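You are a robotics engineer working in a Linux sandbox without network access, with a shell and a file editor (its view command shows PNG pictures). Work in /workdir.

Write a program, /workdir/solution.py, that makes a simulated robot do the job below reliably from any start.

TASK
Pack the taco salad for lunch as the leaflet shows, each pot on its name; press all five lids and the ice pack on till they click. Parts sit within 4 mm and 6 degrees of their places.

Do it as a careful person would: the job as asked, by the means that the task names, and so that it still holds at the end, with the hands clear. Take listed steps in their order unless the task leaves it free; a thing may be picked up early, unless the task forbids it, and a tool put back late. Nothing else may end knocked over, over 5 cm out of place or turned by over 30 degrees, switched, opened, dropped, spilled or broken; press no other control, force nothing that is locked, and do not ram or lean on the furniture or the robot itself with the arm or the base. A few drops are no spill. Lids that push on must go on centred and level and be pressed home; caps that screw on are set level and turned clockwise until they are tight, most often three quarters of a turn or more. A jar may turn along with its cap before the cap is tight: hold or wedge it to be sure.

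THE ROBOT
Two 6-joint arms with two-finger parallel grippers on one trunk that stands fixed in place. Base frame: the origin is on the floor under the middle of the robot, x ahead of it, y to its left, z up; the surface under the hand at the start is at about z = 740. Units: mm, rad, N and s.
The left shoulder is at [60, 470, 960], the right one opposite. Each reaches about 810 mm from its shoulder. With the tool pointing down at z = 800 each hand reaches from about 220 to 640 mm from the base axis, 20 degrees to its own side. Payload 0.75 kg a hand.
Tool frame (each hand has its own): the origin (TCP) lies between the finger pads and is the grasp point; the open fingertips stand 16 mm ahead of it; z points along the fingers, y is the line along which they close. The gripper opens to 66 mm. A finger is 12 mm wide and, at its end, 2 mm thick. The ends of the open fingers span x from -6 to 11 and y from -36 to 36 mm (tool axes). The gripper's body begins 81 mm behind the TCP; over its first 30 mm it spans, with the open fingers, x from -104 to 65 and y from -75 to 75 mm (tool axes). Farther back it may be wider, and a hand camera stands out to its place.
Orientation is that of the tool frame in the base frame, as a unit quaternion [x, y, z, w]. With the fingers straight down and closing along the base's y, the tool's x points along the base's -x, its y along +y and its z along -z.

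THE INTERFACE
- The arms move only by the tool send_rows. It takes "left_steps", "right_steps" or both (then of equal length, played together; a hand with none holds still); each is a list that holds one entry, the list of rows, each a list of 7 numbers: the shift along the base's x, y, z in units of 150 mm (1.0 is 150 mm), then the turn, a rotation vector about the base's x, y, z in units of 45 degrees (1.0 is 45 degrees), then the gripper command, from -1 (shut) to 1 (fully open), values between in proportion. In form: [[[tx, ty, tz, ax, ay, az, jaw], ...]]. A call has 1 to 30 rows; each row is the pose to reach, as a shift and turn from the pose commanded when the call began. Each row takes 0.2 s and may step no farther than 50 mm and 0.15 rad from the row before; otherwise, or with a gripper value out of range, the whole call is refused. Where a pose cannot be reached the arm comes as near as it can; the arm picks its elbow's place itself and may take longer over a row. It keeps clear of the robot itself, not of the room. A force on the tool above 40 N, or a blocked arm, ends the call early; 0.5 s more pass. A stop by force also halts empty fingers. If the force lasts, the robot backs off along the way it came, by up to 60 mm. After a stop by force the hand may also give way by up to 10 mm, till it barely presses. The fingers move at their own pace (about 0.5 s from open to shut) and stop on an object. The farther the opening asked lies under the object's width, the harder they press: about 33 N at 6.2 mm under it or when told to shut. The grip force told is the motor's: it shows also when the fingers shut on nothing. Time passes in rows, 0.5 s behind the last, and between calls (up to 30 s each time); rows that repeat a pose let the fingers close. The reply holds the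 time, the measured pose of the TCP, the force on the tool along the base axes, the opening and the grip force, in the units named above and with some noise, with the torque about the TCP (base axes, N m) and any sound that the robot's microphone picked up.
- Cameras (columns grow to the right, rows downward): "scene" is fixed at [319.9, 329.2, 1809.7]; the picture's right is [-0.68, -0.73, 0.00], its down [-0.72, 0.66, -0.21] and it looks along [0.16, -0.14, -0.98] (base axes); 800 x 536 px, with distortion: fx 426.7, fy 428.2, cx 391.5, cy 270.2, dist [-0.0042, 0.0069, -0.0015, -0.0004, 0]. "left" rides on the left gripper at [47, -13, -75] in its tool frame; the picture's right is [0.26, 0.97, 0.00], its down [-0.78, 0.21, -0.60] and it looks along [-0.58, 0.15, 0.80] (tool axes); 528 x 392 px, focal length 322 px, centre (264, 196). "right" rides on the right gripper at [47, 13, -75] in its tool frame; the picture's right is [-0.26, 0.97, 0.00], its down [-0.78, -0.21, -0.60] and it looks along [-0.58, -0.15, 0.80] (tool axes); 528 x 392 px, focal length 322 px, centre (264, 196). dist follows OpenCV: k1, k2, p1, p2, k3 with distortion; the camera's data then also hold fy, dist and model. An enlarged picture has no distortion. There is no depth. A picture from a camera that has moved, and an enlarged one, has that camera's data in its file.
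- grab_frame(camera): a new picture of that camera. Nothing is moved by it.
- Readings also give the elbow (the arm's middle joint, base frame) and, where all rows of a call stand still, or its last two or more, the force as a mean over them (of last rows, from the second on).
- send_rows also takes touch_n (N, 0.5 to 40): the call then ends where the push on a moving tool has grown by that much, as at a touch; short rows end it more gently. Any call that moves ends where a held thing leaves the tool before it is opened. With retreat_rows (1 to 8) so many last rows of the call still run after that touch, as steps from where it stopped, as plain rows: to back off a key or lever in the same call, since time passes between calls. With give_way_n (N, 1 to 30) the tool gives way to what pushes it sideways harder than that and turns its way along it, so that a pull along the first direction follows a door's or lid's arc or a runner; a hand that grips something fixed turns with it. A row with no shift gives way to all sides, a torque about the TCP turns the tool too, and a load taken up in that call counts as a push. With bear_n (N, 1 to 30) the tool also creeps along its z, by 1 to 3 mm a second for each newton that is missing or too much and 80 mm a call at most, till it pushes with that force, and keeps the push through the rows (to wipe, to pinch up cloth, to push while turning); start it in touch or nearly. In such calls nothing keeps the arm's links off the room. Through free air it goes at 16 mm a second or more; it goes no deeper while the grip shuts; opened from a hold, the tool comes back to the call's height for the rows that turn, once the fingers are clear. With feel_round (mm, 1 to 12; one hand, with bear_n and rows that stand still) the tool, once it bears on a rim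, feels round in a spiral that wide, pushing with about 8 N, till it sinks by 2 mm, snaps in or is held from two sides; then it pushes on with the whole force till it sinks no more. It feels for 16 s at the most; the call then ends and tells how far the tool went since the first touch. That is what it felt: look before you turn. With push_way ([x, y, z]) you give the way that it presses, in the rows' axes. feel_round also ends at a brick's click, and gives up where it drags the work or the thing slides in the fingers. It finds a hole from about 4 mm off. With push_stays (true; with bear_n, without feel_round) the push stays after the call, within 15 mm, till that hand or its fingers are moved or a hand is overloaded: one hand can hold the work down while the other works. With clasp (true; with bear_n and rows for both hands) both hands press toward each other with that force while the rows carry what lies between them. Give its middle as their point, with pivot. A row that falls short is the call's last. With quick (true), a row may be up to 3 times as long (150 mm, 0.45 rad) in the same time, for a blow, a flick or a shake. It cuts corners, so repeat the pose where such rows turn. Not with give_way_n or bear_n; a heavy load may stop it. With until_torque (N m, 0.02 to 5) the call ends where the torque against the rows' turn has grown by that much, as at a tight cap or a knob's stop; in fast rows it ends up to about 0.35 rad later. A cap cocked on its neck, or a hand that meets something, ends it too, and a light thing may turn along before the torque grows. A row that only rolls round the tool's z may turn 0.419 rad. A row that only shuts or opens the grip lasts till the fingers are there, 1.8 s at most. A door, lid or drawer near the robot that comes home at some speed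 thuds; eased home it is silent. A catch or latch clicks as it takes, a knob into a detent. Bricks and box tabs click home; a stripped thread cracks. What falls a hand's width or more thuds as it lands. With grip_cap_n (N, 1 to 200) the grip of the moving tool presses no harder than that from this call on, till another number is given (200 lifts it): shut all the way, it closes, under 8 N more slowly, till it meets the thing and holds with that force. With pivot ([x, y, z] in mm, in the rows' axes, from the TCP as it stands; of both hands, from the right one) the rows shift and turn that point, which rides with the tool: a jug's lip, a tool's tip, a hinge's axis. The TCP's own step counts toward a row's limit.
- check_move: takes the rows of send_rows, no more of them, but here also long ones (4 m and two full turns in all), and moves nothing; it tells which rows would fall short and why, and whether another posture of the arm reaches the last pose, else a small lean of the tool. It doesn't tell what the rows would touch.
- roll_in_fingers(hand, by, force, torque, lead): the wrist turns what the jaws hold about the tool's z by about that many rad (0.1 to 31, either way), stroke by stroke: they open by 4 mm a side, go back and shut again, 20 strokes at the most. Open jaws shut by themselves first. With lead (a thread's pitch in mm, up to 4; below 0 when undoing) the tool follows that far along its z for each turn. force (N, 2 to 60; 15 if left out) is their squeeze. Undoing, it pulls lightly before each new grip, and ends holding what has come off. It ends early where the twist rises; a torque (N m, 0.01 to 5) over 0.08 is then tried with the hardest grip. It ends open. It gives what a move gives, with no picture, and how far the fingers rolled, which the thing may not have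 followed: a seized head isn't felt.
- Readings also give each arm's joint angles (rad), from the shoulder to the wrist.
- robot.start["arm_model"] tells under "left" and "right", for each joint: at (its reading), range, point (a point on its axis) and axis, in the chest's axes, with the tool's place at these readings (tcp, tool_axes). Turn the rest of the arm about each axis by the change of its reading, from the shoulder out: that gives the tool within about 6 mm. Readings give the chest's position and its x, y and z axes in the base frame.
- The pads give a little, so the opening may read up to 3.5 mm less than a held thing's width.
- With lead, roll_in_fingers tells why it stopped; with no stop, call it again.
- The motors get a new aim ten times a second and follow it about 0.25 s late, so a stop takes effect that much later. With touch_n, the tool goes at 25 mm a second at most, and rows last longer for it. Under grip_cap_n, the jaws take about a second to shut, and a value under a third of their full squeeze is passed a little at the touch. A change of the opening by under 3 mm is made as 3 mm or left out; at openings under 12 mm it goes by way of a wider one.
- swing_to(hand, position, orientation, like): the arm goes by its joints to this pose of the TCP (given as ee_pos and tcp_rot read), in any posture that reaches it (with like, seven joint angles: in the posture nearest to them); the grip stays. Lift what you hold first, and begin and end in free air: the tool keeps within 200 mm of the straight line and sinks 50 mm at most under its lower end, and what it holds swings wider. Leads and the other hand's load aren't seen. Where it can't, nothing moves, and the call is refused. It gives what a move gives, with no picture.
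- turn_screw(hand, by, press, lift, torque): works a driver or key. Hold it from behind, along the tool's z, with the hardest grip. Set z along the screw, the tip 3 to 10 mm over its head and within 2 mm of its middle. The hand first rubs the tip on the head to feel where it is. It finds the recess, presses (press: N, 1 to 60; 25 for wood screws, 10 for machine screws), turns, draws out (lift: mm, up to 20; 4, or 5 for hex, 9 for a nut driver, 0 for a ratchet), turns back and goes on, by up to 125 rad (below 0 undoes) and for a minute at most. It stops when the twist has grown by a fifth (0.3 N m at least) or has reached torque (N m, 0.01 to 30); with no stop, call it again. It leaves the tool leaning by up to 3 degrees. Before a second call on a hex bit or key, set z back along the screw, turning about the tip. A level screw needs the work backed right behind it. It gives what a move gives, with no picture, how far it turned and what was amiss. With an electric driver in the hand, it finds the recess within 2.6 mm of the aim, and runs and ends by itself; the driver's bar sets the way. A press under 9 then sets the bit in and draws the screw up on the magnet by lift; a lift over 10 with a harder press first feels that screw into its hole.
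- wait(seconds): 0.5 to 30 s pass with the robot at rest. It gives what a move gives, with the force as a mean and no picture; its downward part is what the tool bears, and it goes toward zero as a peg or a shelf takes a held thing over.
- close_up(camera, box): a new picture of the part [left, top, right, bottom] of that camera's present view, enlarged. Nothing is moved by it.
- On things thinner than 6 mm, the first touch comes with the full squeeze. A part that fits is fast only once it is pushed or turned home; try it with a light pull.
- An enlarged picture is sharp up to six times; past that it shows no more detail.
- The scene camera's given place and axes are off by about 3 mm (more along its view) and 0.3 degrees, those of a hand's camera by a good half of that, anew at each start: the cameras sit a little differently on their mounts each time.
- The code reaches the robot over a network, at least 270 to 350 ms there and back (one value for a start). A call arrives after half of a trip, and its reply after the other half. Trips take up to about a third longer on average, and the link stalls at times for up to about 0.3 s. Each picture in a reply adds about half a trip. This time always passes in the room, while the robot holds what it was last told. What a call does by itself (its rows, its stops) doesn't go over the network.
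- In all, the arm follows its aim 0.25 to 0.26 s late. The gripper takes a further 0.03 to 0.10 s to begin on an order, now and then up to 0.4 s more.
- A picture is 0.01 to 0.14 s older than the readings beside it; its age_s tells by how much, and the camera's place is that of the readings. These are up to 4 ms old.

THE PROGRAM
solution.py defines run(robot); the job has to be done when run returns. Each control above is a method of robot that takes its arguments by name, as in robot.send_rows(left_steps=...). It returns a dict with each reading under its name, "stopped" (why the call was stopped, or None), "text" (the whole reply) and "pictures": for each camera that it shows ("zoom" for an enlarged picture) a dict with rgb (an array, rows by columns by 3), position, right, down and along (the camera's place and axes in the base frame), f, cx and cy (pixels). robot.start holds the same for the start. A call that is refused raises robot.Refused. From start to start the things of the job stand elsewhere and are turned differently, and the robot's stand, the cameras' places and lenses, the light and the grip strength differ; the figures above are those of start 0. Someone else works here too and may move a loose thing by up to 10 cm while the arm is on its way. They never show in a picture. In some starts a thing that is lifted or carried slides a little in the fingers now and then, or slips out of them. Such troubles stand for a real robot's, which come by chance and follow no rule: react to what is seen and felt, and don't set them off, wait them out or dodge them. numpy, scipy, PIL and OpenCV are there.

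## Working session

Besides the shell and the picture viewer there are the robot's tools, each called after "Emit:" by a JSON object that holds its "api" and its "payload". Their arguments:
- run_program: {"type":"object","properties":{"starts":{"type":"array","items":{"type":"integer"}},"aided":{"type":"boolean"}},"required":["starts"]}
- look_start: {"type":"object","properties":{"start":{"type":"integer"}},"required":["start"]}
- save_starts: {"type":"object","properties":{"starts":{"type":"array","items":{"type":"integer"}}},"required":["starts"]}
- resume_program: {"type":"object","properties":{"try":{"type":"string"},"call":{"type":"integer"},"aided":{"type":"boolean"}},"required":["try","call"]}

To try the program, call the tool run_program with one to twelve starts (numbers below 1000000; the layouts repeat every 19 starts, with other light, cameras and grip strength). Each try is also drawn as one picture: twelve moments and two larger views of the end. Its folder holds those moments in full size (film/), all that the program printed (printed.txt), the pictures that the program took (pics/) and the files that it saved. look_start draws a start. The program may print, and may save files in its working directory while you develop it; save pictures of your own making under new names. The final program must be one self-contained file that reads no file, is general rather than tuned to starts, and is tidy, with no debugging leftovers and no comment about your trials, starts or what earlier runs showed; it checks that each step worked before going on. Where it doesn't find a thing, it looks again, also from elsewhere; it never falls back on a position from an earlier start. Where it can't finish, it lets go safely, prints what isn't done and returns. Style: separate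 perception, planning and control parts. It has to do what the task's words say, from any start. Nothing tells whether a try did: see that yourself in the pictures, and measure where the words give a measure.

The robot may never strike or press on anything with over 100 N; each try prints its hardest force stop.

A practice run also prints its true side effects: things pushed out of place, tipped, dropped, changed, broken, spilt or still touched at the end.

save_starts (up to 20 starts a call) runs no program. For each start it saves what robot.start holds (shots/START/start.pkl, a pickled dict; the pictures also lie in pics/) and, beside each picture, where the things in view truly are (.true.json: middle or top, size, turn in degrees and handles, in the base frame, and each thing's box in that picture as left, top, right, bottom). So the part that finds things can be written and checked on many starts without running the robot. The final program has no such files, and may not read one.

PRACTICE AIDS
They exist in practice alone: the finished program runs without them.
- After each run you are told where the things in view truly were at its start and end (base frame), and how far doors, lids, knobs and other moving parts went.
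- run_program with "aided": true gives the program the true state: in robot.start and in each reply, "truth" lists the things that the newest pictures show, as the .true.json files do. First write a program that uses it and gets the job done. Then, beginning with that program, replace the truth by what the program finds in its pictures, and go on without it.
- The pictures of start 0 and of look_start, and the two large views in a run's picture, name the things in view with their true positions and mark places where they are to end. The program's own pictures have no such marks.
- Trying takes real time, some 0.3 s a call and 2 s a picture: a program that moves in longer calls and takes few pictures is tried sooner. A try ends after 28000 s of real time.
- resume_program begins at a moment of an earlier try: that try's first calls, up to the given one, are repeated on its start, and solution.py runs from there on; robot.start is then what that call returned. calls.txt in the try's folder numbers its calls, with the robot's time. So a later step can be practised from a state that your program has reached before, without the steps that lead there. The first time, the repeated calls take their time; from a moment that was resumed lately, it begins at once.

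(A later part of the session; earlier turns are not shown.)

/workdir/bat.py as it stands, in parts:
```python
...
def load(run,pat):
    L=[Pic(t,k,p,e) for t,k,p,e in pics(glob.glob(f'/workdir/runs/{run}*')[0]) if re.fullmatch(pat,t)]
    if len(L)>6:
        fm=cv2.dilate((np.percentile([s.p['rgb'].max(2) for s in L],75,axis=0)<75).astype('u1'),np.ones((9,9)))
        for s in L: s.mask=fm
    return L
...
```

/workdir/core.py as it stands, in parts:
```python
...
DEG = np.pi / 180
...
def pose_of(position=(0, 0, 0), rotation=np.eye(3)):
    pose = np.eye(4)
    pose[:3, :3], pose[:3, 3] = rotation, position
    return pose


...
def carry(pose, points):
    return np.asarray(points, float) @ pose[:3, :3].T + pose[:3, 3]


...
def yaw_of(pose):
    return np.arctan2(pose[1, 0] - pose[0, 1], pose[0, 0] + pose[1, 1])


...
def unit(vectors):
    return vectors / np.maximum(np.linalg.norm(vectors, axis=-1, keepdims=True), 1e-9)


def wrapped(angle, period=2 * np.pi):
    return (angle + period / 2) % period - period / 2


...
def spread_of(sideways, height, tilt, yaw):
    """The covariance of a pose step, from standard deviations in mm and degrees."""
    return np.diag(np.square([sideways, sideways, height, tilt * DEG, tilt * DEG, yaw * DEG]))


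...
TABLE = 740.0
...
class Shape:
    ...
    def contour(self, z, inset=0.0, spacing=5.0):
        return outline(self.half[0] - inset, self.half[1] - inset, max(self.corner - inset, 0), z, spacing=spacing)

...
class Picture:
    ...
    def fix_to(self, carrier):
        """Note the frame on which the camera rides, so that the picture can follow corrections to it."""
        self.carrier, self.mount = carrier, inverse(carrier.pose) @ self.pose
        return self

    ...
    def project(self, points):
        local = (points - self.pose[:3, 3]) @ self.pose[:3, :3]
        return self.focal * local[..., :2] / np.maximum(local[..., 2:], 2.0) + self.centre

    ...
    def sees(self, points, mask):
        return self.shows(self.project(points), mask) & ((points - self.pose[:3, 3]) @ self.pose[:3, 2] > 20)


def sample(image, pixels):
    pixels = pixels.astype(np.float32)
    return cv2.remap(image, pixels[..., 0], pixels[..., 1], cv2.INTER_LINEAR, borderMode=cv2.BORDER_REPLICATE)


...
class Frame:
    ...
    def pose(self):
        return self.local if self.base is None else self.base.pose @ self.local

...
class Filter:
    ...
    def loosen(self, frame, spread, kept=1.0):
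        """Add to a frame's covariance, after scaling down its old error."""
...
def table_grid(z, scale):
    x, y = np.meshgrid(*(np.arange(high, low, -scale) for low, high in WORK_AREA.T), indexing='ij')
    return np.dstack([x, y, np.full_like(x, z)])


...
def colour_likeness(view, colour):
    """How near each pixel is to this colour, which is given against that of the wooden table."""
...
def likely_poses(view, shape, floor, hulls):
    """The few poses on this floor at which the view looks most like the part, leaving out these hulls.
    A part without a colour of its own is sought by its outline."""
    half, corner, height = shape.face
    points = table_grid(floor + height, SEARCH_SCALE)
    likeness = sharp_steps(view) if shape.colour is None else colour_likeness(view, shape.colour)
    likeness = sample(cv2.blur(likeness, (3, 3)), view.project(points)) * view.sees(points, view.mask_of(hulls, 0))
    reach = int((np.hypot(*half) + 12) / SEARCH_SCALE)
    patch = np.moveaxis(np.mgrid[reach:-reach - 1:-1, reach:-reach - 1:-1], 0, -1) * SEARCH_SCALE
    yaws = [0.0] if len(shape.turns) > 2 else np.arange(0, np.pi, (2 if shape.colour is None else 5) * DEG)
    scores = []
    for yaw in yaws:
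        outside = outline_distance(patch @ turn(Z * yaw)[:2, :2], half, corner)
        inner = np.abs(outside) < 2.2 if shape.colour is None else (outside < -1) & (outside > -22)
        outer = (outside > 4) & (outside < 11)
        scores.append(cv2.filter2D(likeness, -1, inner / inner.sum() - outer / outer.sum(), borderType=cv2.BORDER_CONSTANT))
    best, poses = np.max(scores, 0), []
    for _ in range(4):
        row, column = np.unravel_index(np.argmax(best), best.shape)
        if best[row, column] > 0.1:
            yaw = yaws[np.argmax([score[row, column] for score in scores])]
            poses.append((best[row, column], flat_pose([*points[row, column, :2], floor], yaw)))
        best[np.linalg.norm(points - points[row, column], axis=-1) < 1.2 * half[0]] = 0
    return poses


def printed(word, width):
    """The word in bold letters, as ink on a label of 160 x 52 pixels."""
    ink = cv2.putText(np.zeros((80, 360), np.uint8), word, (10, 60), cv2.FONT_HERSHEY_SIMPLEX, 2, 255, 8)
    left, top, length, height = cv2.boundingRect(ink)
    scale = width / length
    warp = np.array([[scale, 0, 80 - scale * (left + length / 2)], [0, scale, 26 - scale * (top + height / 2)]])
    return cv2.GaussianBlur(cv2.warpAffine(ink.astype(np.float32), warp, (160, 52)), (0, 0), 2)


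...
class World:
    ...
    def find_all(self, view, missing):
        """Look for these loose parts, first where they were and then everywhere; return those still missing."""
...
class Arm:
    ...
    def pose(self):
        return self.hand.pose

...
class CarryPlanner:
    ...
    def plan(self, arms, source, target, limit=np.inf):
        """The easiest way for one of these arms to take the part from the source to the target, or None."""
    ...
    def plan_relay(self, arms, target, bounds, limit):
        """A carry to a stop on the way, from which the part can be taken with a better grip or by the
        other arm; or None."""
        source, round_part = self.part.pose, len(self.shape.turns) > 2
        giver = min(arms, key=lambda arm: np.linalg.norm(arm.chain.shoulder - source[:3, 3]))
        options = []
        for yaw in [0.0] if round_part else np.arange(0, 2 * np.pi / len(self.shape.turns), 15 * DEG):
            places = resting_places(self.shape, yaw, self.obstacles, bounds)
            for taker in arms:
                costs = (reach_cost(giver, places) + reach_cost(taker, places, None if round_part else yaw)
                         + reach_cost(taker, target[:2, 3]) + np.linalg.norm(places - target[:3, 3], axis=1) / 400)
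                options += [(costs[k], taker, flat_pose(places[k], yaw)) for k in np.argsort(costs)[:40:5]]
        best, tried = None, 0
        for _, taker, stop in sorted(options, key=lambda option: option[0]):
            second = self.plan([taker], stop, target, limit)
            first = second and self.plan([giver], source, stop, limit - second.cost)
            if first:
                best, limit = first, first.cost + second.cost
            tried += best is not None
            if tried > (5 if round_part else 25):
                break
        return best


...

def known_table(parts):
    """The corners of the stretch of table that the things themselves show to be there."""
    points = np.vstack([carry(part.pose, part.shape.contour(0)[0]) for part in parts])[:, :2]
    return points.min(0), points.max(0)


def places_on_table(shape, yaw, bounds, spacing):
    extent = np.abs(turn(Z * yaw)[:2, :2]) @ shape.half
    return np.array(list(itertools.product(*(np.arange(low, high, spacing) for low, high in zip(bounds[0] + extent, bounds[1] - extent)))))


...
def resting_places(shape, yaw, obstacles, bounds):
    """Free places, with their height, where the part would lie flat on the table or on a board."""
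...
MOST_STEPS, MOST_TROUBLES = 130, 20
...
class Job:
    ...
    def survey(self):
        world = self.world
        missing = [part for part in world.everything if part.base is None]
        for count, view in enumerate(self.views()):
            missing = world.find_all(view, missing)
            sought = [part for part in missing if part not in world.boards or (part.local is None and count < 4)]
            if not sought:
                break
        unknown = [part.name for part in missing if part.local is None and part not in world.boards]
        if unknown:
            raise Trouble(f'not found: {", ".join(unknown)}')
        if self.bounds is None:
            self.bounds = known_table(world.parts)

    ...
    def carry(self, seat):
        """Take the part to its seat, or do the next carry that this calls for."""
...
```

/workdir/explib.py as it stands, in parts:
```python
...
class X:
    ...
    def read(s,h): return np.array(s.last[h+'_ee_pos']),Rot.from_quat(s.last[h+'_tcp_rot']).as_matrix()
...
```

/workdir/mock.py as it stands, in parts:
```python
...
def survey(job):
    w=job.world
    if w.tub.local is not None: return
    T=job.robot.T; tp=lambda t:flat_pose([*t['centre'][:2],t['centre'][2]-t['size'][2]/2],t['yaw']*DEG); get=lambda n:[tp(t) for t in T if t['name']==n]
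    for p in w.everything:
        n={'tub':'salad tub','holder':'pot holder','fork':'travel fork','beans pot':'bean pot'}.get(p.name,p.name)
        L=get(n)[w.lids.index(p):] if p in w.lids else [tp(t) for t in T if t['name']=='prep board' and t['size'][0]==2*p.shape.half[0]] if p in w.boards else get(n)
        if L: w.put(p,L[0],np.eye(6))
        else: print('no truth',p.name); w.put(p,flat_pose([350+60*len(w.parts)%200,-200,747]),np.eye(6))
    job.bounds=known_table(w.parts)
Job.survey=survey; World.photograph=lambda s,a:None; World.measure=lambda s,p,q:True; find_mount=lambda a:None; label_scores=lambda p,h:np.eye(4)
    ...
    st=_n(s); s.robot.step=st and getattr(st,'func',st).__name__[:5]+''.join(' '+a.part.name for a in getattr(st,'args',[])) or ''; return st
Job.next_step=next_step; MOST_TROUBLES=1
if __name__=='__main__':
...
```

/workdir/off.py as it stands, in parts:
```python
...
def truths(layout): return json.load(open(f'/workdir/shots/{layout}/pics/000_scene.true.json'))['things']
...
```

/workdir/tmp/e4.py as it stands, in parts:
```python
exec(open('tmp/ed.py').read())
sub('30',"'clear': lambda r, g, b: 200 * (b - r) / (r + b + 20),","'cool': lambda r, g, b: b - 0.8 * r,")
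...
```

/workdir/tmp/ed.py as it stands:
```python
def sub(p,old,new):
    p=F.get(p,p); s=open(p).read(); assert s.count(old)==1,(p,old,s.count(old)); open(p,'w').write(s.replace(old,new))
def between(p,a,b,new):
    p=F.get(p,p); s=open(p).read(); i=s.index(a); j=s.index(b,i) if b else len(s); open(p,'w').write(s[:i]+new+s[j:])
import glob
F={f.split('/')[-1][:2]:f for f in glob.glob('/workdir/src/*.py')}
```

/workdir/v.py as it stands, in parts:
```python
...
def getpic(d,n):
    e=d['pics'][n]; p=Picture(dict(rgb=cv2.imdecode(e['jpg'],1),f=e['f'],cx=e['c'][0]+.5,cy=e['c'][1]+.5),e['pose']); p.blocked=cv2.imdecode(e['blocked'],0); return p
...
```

View /workdir/tmp/sheet.png

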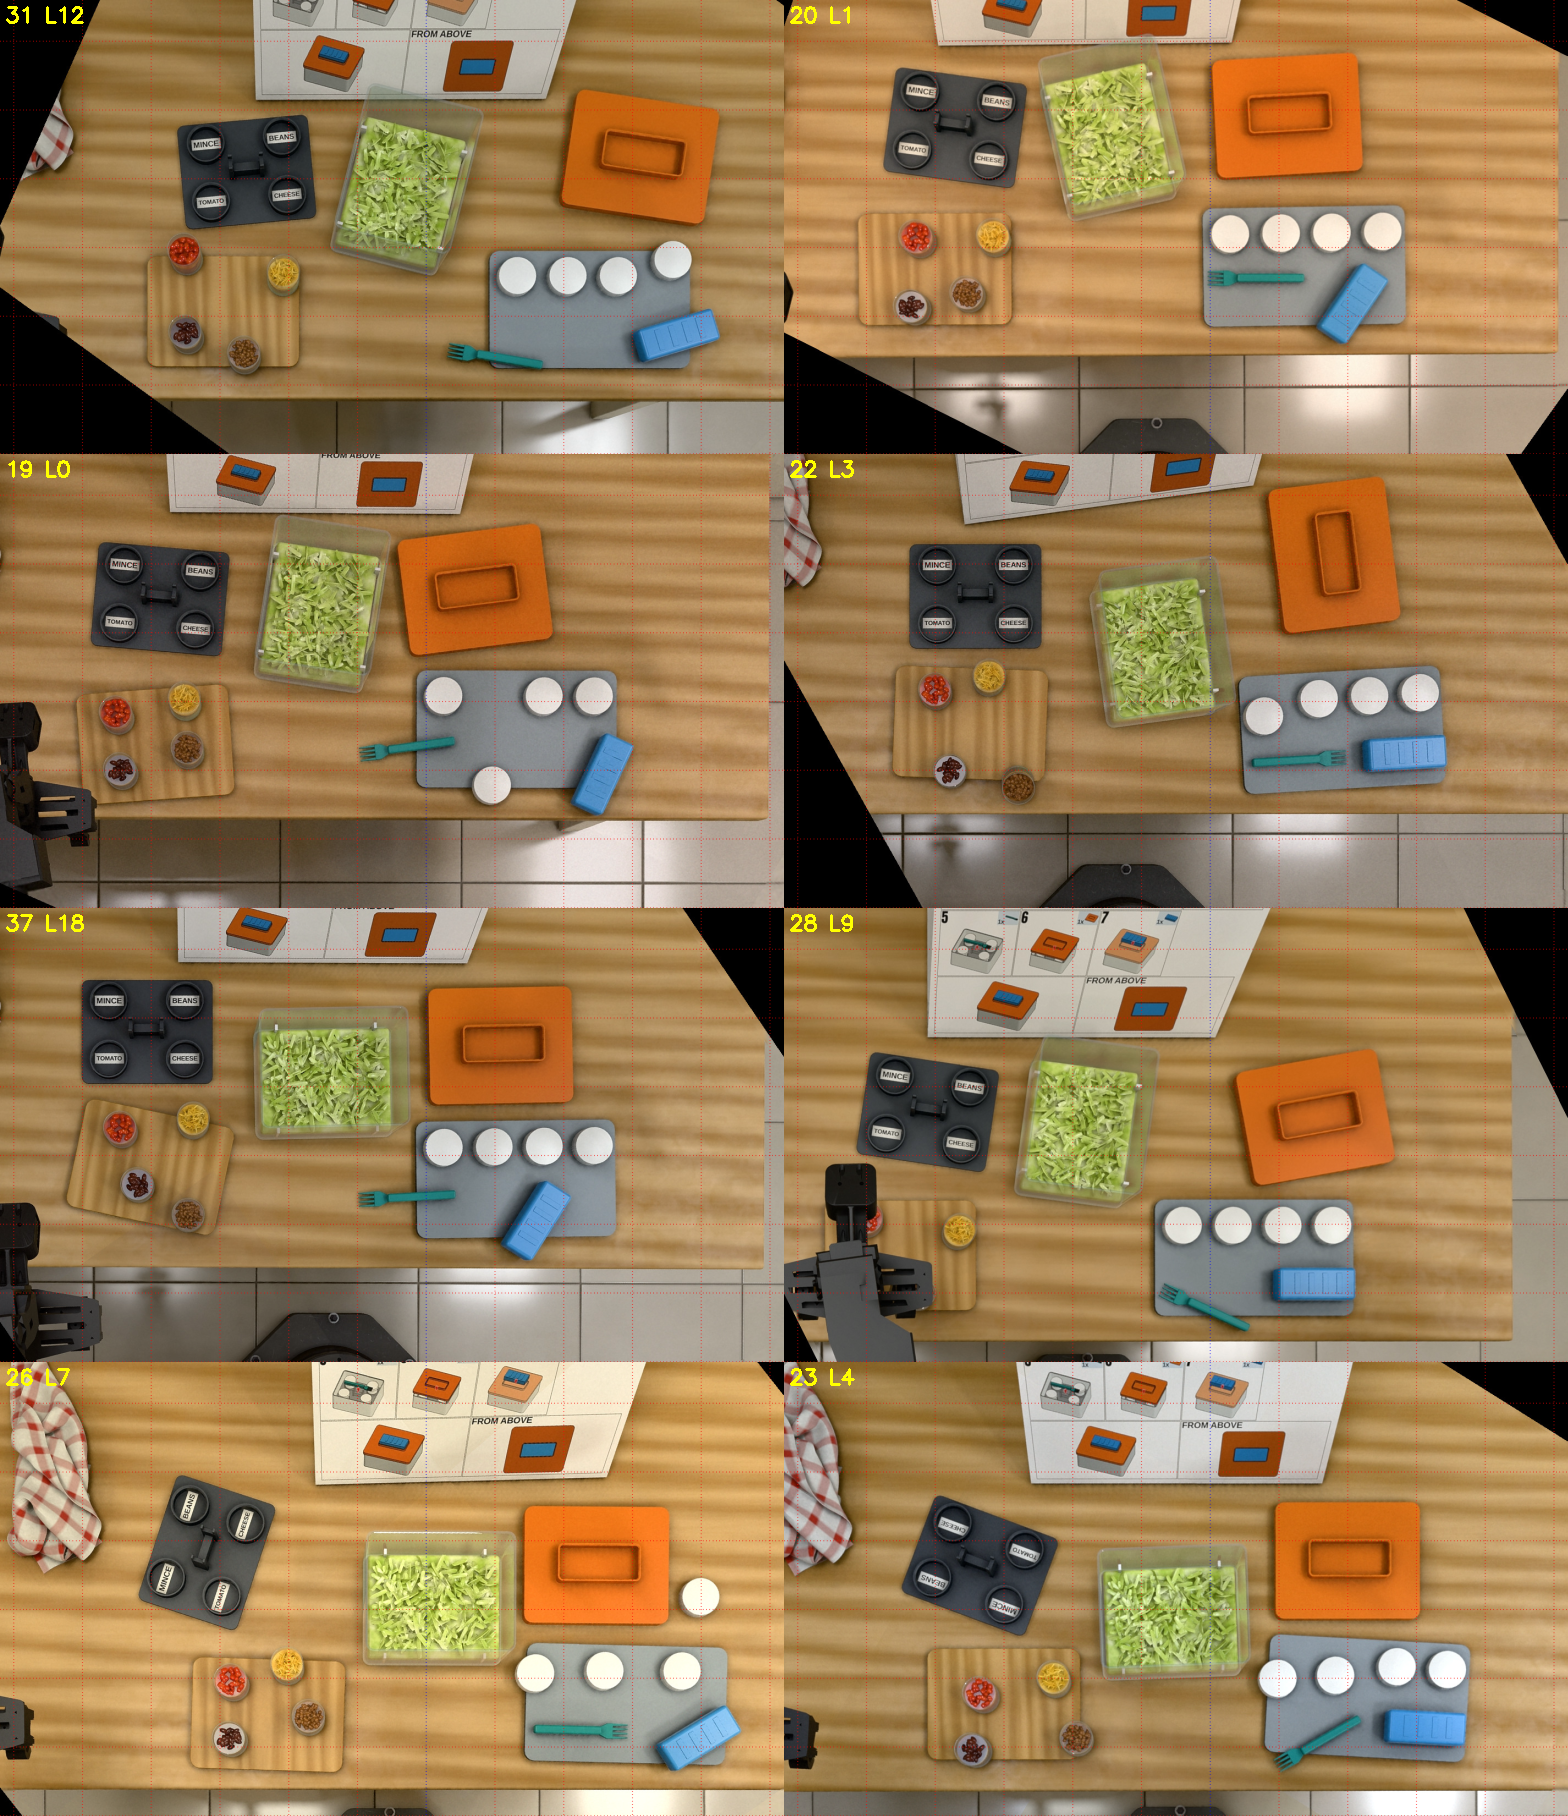

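```bash
cd /workdir; cat tmp/m2.txt | tail -2| cut -c1-330; grep -h "find .* board" runs/019_start*/printed.txt | cut -c1-100 | head -40; cat > tmp/t3.py <<'EOF'
from v import *
for dd in sorted(glob.glob('runs/019_start*')+glob.glob('runs/01[78]_start*')):
    try: d=pickle.load(open(dd+'/log.pkl','rb'))
    except: continue
    ns=[n for n,e in d['pics'].items() if e['state'] is None and e['f']>700]
    if not ns: continue
    p=getpic(d,min(ns)); pts=table_grid(TABLE,4); pts=pts[:,np.abs(pts[0,:,1])<250]
    wood=sample(colour_likeness(p,(0,0,0)),p.project(pts))>.3; seen=p.sees(pts,p.blocked)
    prof=(wood&seen).sum(1)/np.maximum(seen.sum(1),1); xs=pts[:,0,0]; k=np.flatnonzero(prof>.4)[-1]
    print(dd[5:],xs[k],prof[k-4:k+6].round(1),prof[k+2:].max().round(2),seen[k].mean().round(1))
EOF
./r tmp/t3.py
```

```text
18 ho:L12p(1) mi:L12(1) be:L18(1) to:L6(2) ch:L6(2) po:R18(1)> po:L12(1) po:R6(0)> po:L6(2) po:R6(0)> po:L18(1) po:R6(0)> po:L6(1) fo:L0(4) ic:R6(0)> tu:R30p(8)> tu:L24(2) ic:R18(1)> ic:L0(1) The lunch is packed.
   tub [531.7 161.3] -77 calls 503 rows 4172 {} 34
   #14 find grey board True 82/84 [455.7 -131.9 740.0 y90 t0.0]
   #14 find wooden board True 61/85 [434.2 392.3 740.0 y94 t0.0]
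   #9 find grey board True 99/101 [464.1 -133.5 740.0 y91 t0.0]
   #9 find wooden board True 76/84 [459.3 399.6 739.9 y90 t0.0]
   #11 find grey board True 103/104 [456.1 -189.2 740.0 y93 t0.0]
   #11 find wooden board False 
   #17 find wooden board True 44/76 [415.9 346.9 740.0 y89 t0.0]
   #327 find wooden board True 35/55 [414.8 132.5 740.0 y89 t0.0]
   #14 find grey board True 90/92 [366.4 -229.8 740.0 y87 t0.0]
   #14 find wooden board True 52/84 [343.7 324.9 740.0 y0 t0.0]
   #11 find grey board True 89/91 [357.2 -292.3 740.0 y89 t0.0]
   #11 find wooden board True 78/84 [341.4 227.7 739.9 y88 t0.0]
   #11 find grey board True 97/100 [406.0 -225.1 740.0 y92 t0.0]
   #11 find wooden board True 72/80 [408.9 296.9 740.0 y90 t0.0]
   #11 find grey board False 14/67 14/67
   #11 find wooden board False 
   #17 find grey board False 0/56 0/56
   #17 find wooden board True 64/70 [362.8 453.2 740.0 y89 t0.0]
   #25 find grey board True 30/43 [428.7 -128.7 740.0 y-0 t0.0]
   #90 find grey board True 81/97 [355.5 -65.7 740.0 y-90 t0.0]
   #90 find wooden board False 48/84 48/84
   #9 find grey board True 101/101 [372.8 -224.0 740.0 y90 t0.0]
   #9 find wooden board True 73/85 [360.4 286.6 740.0 y85 t0.0]
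   #11 find grey board True 87/88 [412.1 -237.0 740.0 y90 t0.0]
   #11 find wooden board True 52/85 [363.5 294.7 740.0 y90 t0.0]
   #9 find grey board True 69/71 [417.2 -236.7 740.0 y90 t0.0]
   #9 find wooden board True 54/71 [418.5 295.3 740.0 y93 t0.0]
   #9 find grey board True 98/100 [355.8 -226.4 739.9 y94 t0.0]
   #9 find wooden board True 55/87 [343.0 329.2 740.0 y0 t0.0]
   #11 find grey board True 97/99 [462.3 -137.1 740.0 y91 t0.0]
   #11 find wooden board True 78/80 [478.9 397.2 739.9 y78 t0.0]
017_start16 232.0 [ 1.   1.   1.   1.   0.8  0.1  0.1  0.1  0.   0.1] 0.08 1.0
017_start32 280.0 [ 1.   0.9  0.9  0.9  0.9  0.   0.1  0.   0.   0. ] 0.06 1.0
017_start4 236.0 [ 1.  1.  1.  1.  1.  0.  0.  0.  0.  0.] 0.0 1.0
019_start19 328.0 [ 0.9  0.9  0.9  1.   0.4  0.2  0.1  0.1  0.1  0.1] 0.13 1.0
019_start20 344.0 [ 1.   1.   1.   1.   0.8  0.2  0.1  0.1  0.1  0.1] 0.13 1.0
019_start22 336.0 [ 1.   1.   1.   1.   0.6  0.   0.   0.   0.   0. ] 0.0 1.0
019_start23 236.0 [ 0.9  1.   1.   1.   0.7  0.   0.   0.   0.   0. ] 0.0 1.0
019_start26 236.0 [ 1.   1.   1.   1.   0.5  0.2  0.2  0.2  0.   0. ] 0.2 1.0
019_start27 288.0 [ 1.  1.  1.  1.  1.  0.  0.  0.  0.  0.] 0.0 1.0
019_start28 232.0 [ 0.9  1.   1.   1.   1.   0.   0.   0.   0.   0. ] 0.0 1.0
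019_start29 240.0 [ 1.   1.   1.   1.   0.5  0.   0.   0.   0.   0. ] 0.0 1.0
019_start31 284.0 [ 1.   1.   1.   1.   1.   0.1  0.3  0.   0.   0. ] 0.26 1.0
019_start33 296.0 [ 0.7  0.7  0.8  0.8  0.8  0.   0.   0.   0.   0. ] 0.04 1.0
019_start35 236.0 [ 0.9  1.   1.   1.   0.8  0.   0.   0.   0.   0. ] 0.01 1.0
019_start37 336.0 [ 0.9  1.   1.   1.   0.7  0.   0.   0.   0.   0. ] 0.0 1.0
```

```bash
cd /workdir; cat > tmp/e5.py <<'EOF'
exec(open('tmp/ed.py').read())
sub('40',"""    best, poses = np.max(scores, 0), []
    for _ in range(4):""","""    best, poses = np.max(scores, 0), []
    count, spacing = (12, 20) if isinstance(shape, Board) else (4, 1.2 * half[0])
    for _ in range(count):""")
sub('40',"axis=-1) < 1.2 * half[0]] = 0","axis=-1) < spacing] = 0")
sub('40',"def printed(word",'''def front_edge(view):
    """The x of the table's near edge, or None if the view does not show it."""
    points = table_grid(TABLE, 4)
    points = points[:, np.abs(points[0, :, 1]) < 250]
    seen = view.sees(points, view.blocked)
    wood = seen & (sample(colour_likeness(view, (0, 0, 0)), view.project(points)) > 0.3)
    rows = np.flatnonzero(wood.sum(1) > 0.55 * seen.sum(1))
    shown = len(rows) and rows[-1] + 3 < len(points) and seen[rows[-1] + 3].mean() > 0.5
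    return points[rows[-1], 0, 0] if shown else None


def printed(word''')
EOF
python3 tmp/e5.py; cat > tmp/t4.py <<'EOF'
from v import *
import core
NAMES={'tub':'salad tub','holder':'pot holder','fork':'travel fork','beans pot':'bean pot'}
def test(dd):
    d=pickle.load(open(dd+'/log.pkl','rb')); s=int(dd.split('start')[1])
    ns=[n for n,e in d['pics'].items() if e['state'] is None and e['f']>700]
    p=getpic(d,min(ns)); w=World([]); w.scene.local=p.pose; w.filter.loosen(w.scene,spread_of(4,8,.35,.35)); p.fix_to(w.scene); p.rough=True
    t=time.time(); miss=w.find_all(p,list(w.everything)); out=[]
    for b in w.boards:
        T=[t for t in truths(s%19) if t['name']=='prep board' and t['size'][0]==2*b.shape.half[0]]
        out.append(None if b.local is None else (np.r_[b.pose[:2,3]-T[0]['centre'][:2],wrapped(yaw_of(b.pose)/DEG-T[0]['yaw'],180)].round(0) if T else b.pose[:2,3]))
    print(dd[5:],[m.name for m in miss],*out,front_edge(p),round(time.time()-t,1),flush=True); return w,p
if __name__=='__main__':
  for dd in sorted(glob.glob('runs/019_start*')+glob.glob('runs/01[78]_start*')):
    if glob.glob(dd+'/log.pkl'): test(dd)
EOF
./r tmp/t4.py
```

```text
017_start16 [] [-1.  4.  1.] [-3.  5.  0.] 232.0 8.6
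017_start32 ['holder', 'tub', 'pot lid', 'pot lid', 'pot lid', 'pot lid', 'fork', 'mince pot', 'beans pot', 'tomato pot', 'cheese pot', 'grey board', 'wooden board'] None None 284.0 6.8
017_start4 [] [-1. -5. -0.] [-2. -3.  0.] 236.0 7.5
019_start19 [] [-7. -2. -0.] [-5. -1.  0.] 324.0 6.4
019_start20 [] [ 1. -2. -0.] [-2.  0.  0.] 336.0 6.3
019_start22 [] [-1. -6.  0.] [ 464.29  349.41] 336.0 6.5
019_start23 [] [-1. -4. -0.] [-2. -3.  0.] 232.0 6.5
019_start26 [] [-1. -2. -0.] [-1.  0.  0.] 232.0 6.8
019_start27 ['beans pot'] [ 0. -5.  0.] [-1. -3.  0.] 284.0 6.6
019_start28 ['mince pot', 'beans pot', 'tomato pot', 'wooden board'] [-1. -6.  0.] None 236.0 6.3
019_start29 [] [ 2.  3.  0.] [ 2.  4. -0.] 240.0 6.5
019_start31 [] [-0. -7. -0.] [ 1. -5. -0.] 288.0 6.7
019_start33 [] [ 4. -6.  0.] [ 3. -7. -0.] 288.0 6.0
019_start35 [] [ 1.  0.  1.] [-2. -0.  0.] 236.0 6.5
019_start37 [] [-2. -6. -0.] [-1. -4.  0.] 332.0 6.0
```

```bash
cd /workdir; cat > tmp/e6.py <<'EOF'
exec(open('tmp/ed.py').read())
between('60','def known_table','def places_on_table','''def known_table(parts, front):
    """The corners of the stretch of table that the things on it, and its front edge if seen, show to be there."""
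    points = np.vstack([carry(part.pose, part.shape.contour(0)[0]) for part in parts])[:, :2]
    return np.minimum(points.min(0), [front + 12 if front else np.inf, np.inf]), points.max(0)


''')
sub('60',"""            places = resting_places(self.shape, yaw, self.obstacles, bounds)
            for taker""","""            places = resting_places(self.shape, yaw, self.obstacles, bounds)
            places = places[np.linalg.norm(places - source[:3, 3], axis=1) > 15]
            for taker""")
sub('60',"""            second = self.plan([taker], stop, target, limit)
""","""            a_little_farther = pose_of(5 * unit(stop[:3, 3] - taker.chain.shoulder)) @ stop
            second = self.plan([taker], a_little_farther, target, limit)
""")
sub('70',"""        missing = [part for part in world.everything if part.base is None]
""","""        missing, front = [part for part in world.everything if part.base is None], None
""")
sub('70',"""            missing = world.find_all(view, missing)
""","""            missing, front = world.find_all(view, missing), front or front_edge(view)
""")
sub('70',"known_table(world.parts)","known_table(world.parts, front)")
sub('mock.py',"known_table(w.parts)","known_table(w.parts,{0:324,1:338,3:336,12:284,13:284,14:288,8:284,18:332}.get(int(job.robot.lay),236 if min(t['centre'][0] for t in T)<330 else None))")
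sub('mock.py',"s.n=0;","s.n=0; s.lay=lay;")
sub('mock.py',"MOST_TROUBLES=1","MOST_TROUBLES=1; MOST_STEPS=60")
EOF
python3 tmp/e6.py; ./r -c pass; (python3 mock.py 0 1 2 3 4 5 6 7 8 > tmp/m1.txt 2>&1 &  python3 mock.py 9 10 11 12 13 14 15 16 17 18 > tmp/m2.txt 2>&1; wait); cat tmp/m1.txt tmp/m2.txt | cut -c1-330 | sed 's/The lunch is packed.//' | paste - - | cut -c1-260
```

```text
0 ho:L6p(1) mi:L18(1) be:L12(1) to:L6(2) ch:L6(2) po:L24(2) po:L18(3) po:R6(0)> po:L18(1) po:R6(0)> po:L12(1) fo:L6(0) tu:R36p(14)> tu:L24(2) ic:R12(1)> ic:L0(1) 	   tub [548.2 189.8] 3 calls 448 rows 3630 {'carry tub lid/tub lid': -0.9} 38
1 ho:L12p(1) mi:L12(1) be:L12(1) to:L12(2) ch:L6(2) fo:R24(3)> po:R18(1)> po:L18(2) po:R6(0)> po:L18(2) po:R24(5) po:R0(0)> po:L18(1) fo:R24(3)> fo:L18(1) tu:R30p(10)> tu:L24(4) ic:R0(0)> ic:L18(2) 	   tub [448.7 127.9] 0 calls 506 rows 4235 {} 56
2 ho:L0(0) mi:L12(2) be:L12(1) to:L6(2) ch:L12(1) po:R24(3) po:R12(1) po:R18(1) po:R6(1) fo:R18(1)> fo:R12(2) tu:R12(1) ic:R12(2) 	   tub [364.6  45.7] -74 calls 382 rows 3076 {} 26
3 no truth wooden board	ho:L6p(1) mi:L12(1) be:L12(1) to:L18(2) ch:L6(2) po:R30(5) po:R18(3) po:R18(5) po:R6(1) fo:R24(3) tu:R30(6) ic:R24(3) 
   tub [390.3  61.7] -172 calls 365 rows 3010 {'carry pot lid/wooden board': -3.5} 24	4 ho:L0(0) mi:L12(1) be:L12(1) to:L6(2) ch:L12(1) po:R24(2) po:R12(3) po:R12(1) po:R6(2) fo:R6(1) tu:R6(1) ic:R12(1) 
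   tub [331.5  53.3] -88 calls 368 rows 2947 {} 30	5 ho:L6(1) mi:L12(1) be:L12(1) to:L6(2) ch:L12(2) po:R24(3) po:R24(3) po:R12(2) po:R12(1) fo:R12(1) tu:R18(2) ic:R12(1) 
   tub [377.8  41.2] -93 calls 367 rows 2903 {} 33	6 ho:L0(0) mi:L12(1) be:L12(1) to:L6(2) ch:L12(2) po:R0(0)> po:L6(2) po:R30(4) po:R6(2) po:R12(2) fo:R12(1) tu:R18(1) ic:R12(2) 
   tub [384.6  50.2] 77 calls 388 rows 3159 {} 34	7 ho:L0(0) mi:L12(1) be:L18(1) to:L6(2) ch:L18(1) po:R12(1) po:R12(1) po:R12(1) po:R6(2) fo:R0(0) tu:R0(0) ic:R0(1) 
   tub [328.1  -8. ] -90 calls 368 rows 2887 {} 27	8 ho:L0(0) mi:L6(2) be:L12(2) to:L12(1) ch:L18(1) po:R30(5) po:R18(3) po:R18(2) po:R6(1) fo:R18(3) tu:R18(4) ic:R24(4) 
   tub [402.7  57.1] -175 calls 370 rows 3067 {} 24	9 ho:L0(0) mi:L12(1) be:L12(1) to:L12(2) ch:L6(2) po:L6(2) po:L12(2) po:L24(2) po:R24(4) fo:L0(2) tu:R30p(10) ic:L24(3) 
   tub [348.7 179. ] -176 calls 372 rows 3064 {} 34	10 ho:L0(0) mi:L6(2) be:L12(2) to:L12(1) ch:L18(1) po:R18(1) po:R24(2) po:R6(1) po:R6(1) fo:R6(1) tu:R12(1) ic:R12(2) 
   tub [353.4  40.9] -4 calls 365 rows 2948 {} 34	11 ho:L6(0) mi:L6(2) be:L6(2) to:L18(1) ch:L24(2) po:R12(1) po:R24(2) po:R6(1) po:R6(1) fo:R0(1) tu:R18(1) ic:R12(1) 
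   tub [408.   -1.4] -1 calls 364 rows 2877 {} 27	12 ho:L6(1) mi:L6(2) be:L12(2) to:L12(1) ch:L12(1) po:R30(5) po:R36(8) po:R6(1) po:R18(3) fo:L18(3) tu:R18p(5) ic:R36(12) 
   tub [398.8  77.6] -2 calls 377 rows 3136 {} 32	13 ho:L0(0) mi:L6(2) be:L12(2) to:L12(1) ch:L18(1) po:R24(3) po:R18(1) po:R12(1) po:R6(1) fo:R12(1) tu:R18(1) ic:R18(2) 
   tub [403.9  27.1] -174 calls 365 rows 2971 {} 27	14 ho:L0(0) mi:L6(2) be:L12(2) to:L12(1) ch:L18(1) po:R12(1) po:R24(2) po:R6(1) po:R12(1) fo:R0(2) tu:R18(2) ic:R12(1) 
   tub [390.8  17.4] 0 calls 361 rows 2885 {} 33	15 ho:L6(1) mi:L12(1) be:L18(1) to:L6(2) ch:L18(2) po:R12(1) po:R12(1) po:R12(1) po:R6(2) fo:R0(1) tu:R0(0) ic:R0(1) 
   tub [329.8 -25.5] -89 calls 365 rows 2887 {} 36	16 ho:L0(0) mi:L12(2) be:L12(1) to:L6(2) ch:L12(1) po:R24(2) po:R12(1) po:R12(1) po:R6(2) fo:R6(0) tu:R6(0) ic:R6(1) 
   tub [329.8  38. ] -89 calls 363 rows 2866 {} 30	17 ho:L6(1) mi:L6(2) be:L12(2) to:L12(1) ch:L18(1) po:R18(1) po:R12(1) po:R6(1) po:R6(1) fo:R0(1) tu:R6(1) ic:R0(1) 
   tub [348.1  13.2] 180 calls 363 rows 2902 {} 29	18 ho:L12p(1) mi:L12(1) be:L18(1) to:L6(2) ch:L6(2) po:R18(1)> po:L12(1) po:R6(0)> po:L6(2) po:R6(0)> po:L18(1) po:R6(0)> po:L6(1) fo:L0(2) tu:R30p(8)> tu:L18(3) ic:R0(0)> ic:L18(2) 
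   tub [540.6 161.3] -77 calls 488 rows 4051 {} 43	
```

```bash
cd /workdir && cat build.sh && ls && wc -l src/*
```

```text
#!/bin/bash
# ./build.sh            -> final solution.py ; ./build.sh dev exp.py -> with logging and an experiment
cd /workdir; cat src/*.py > core.py
if [ "$1" = dev ]; then cat core.py dev.py $2 > solution.py; else cp core.py solution.py; fi
python3 -c "import ast;ast.parse(open('solution.py').read())"
__pycache__
bat.py
build.sh
core.py
dev.py
exp1.py
exp2.py
explib.py
kin0.py
mock.py
off.py
old
pics
pr.sh
r
runs
sheet.py
shots
solution.py
src
start0
tmp
v.py
vis0.py
   141 src/10_geometry.py
   333 src/20_shapes.py
   184 src/30_fitting.py
   124 src/35_estimation.py
   141 src/40_finding.py
   228 src/45_sight.py
   290 src/50_control.py
   339 src/60_planning.py
   196 src/65_handling.py
   228 src/70_job.py
  2204 total
```

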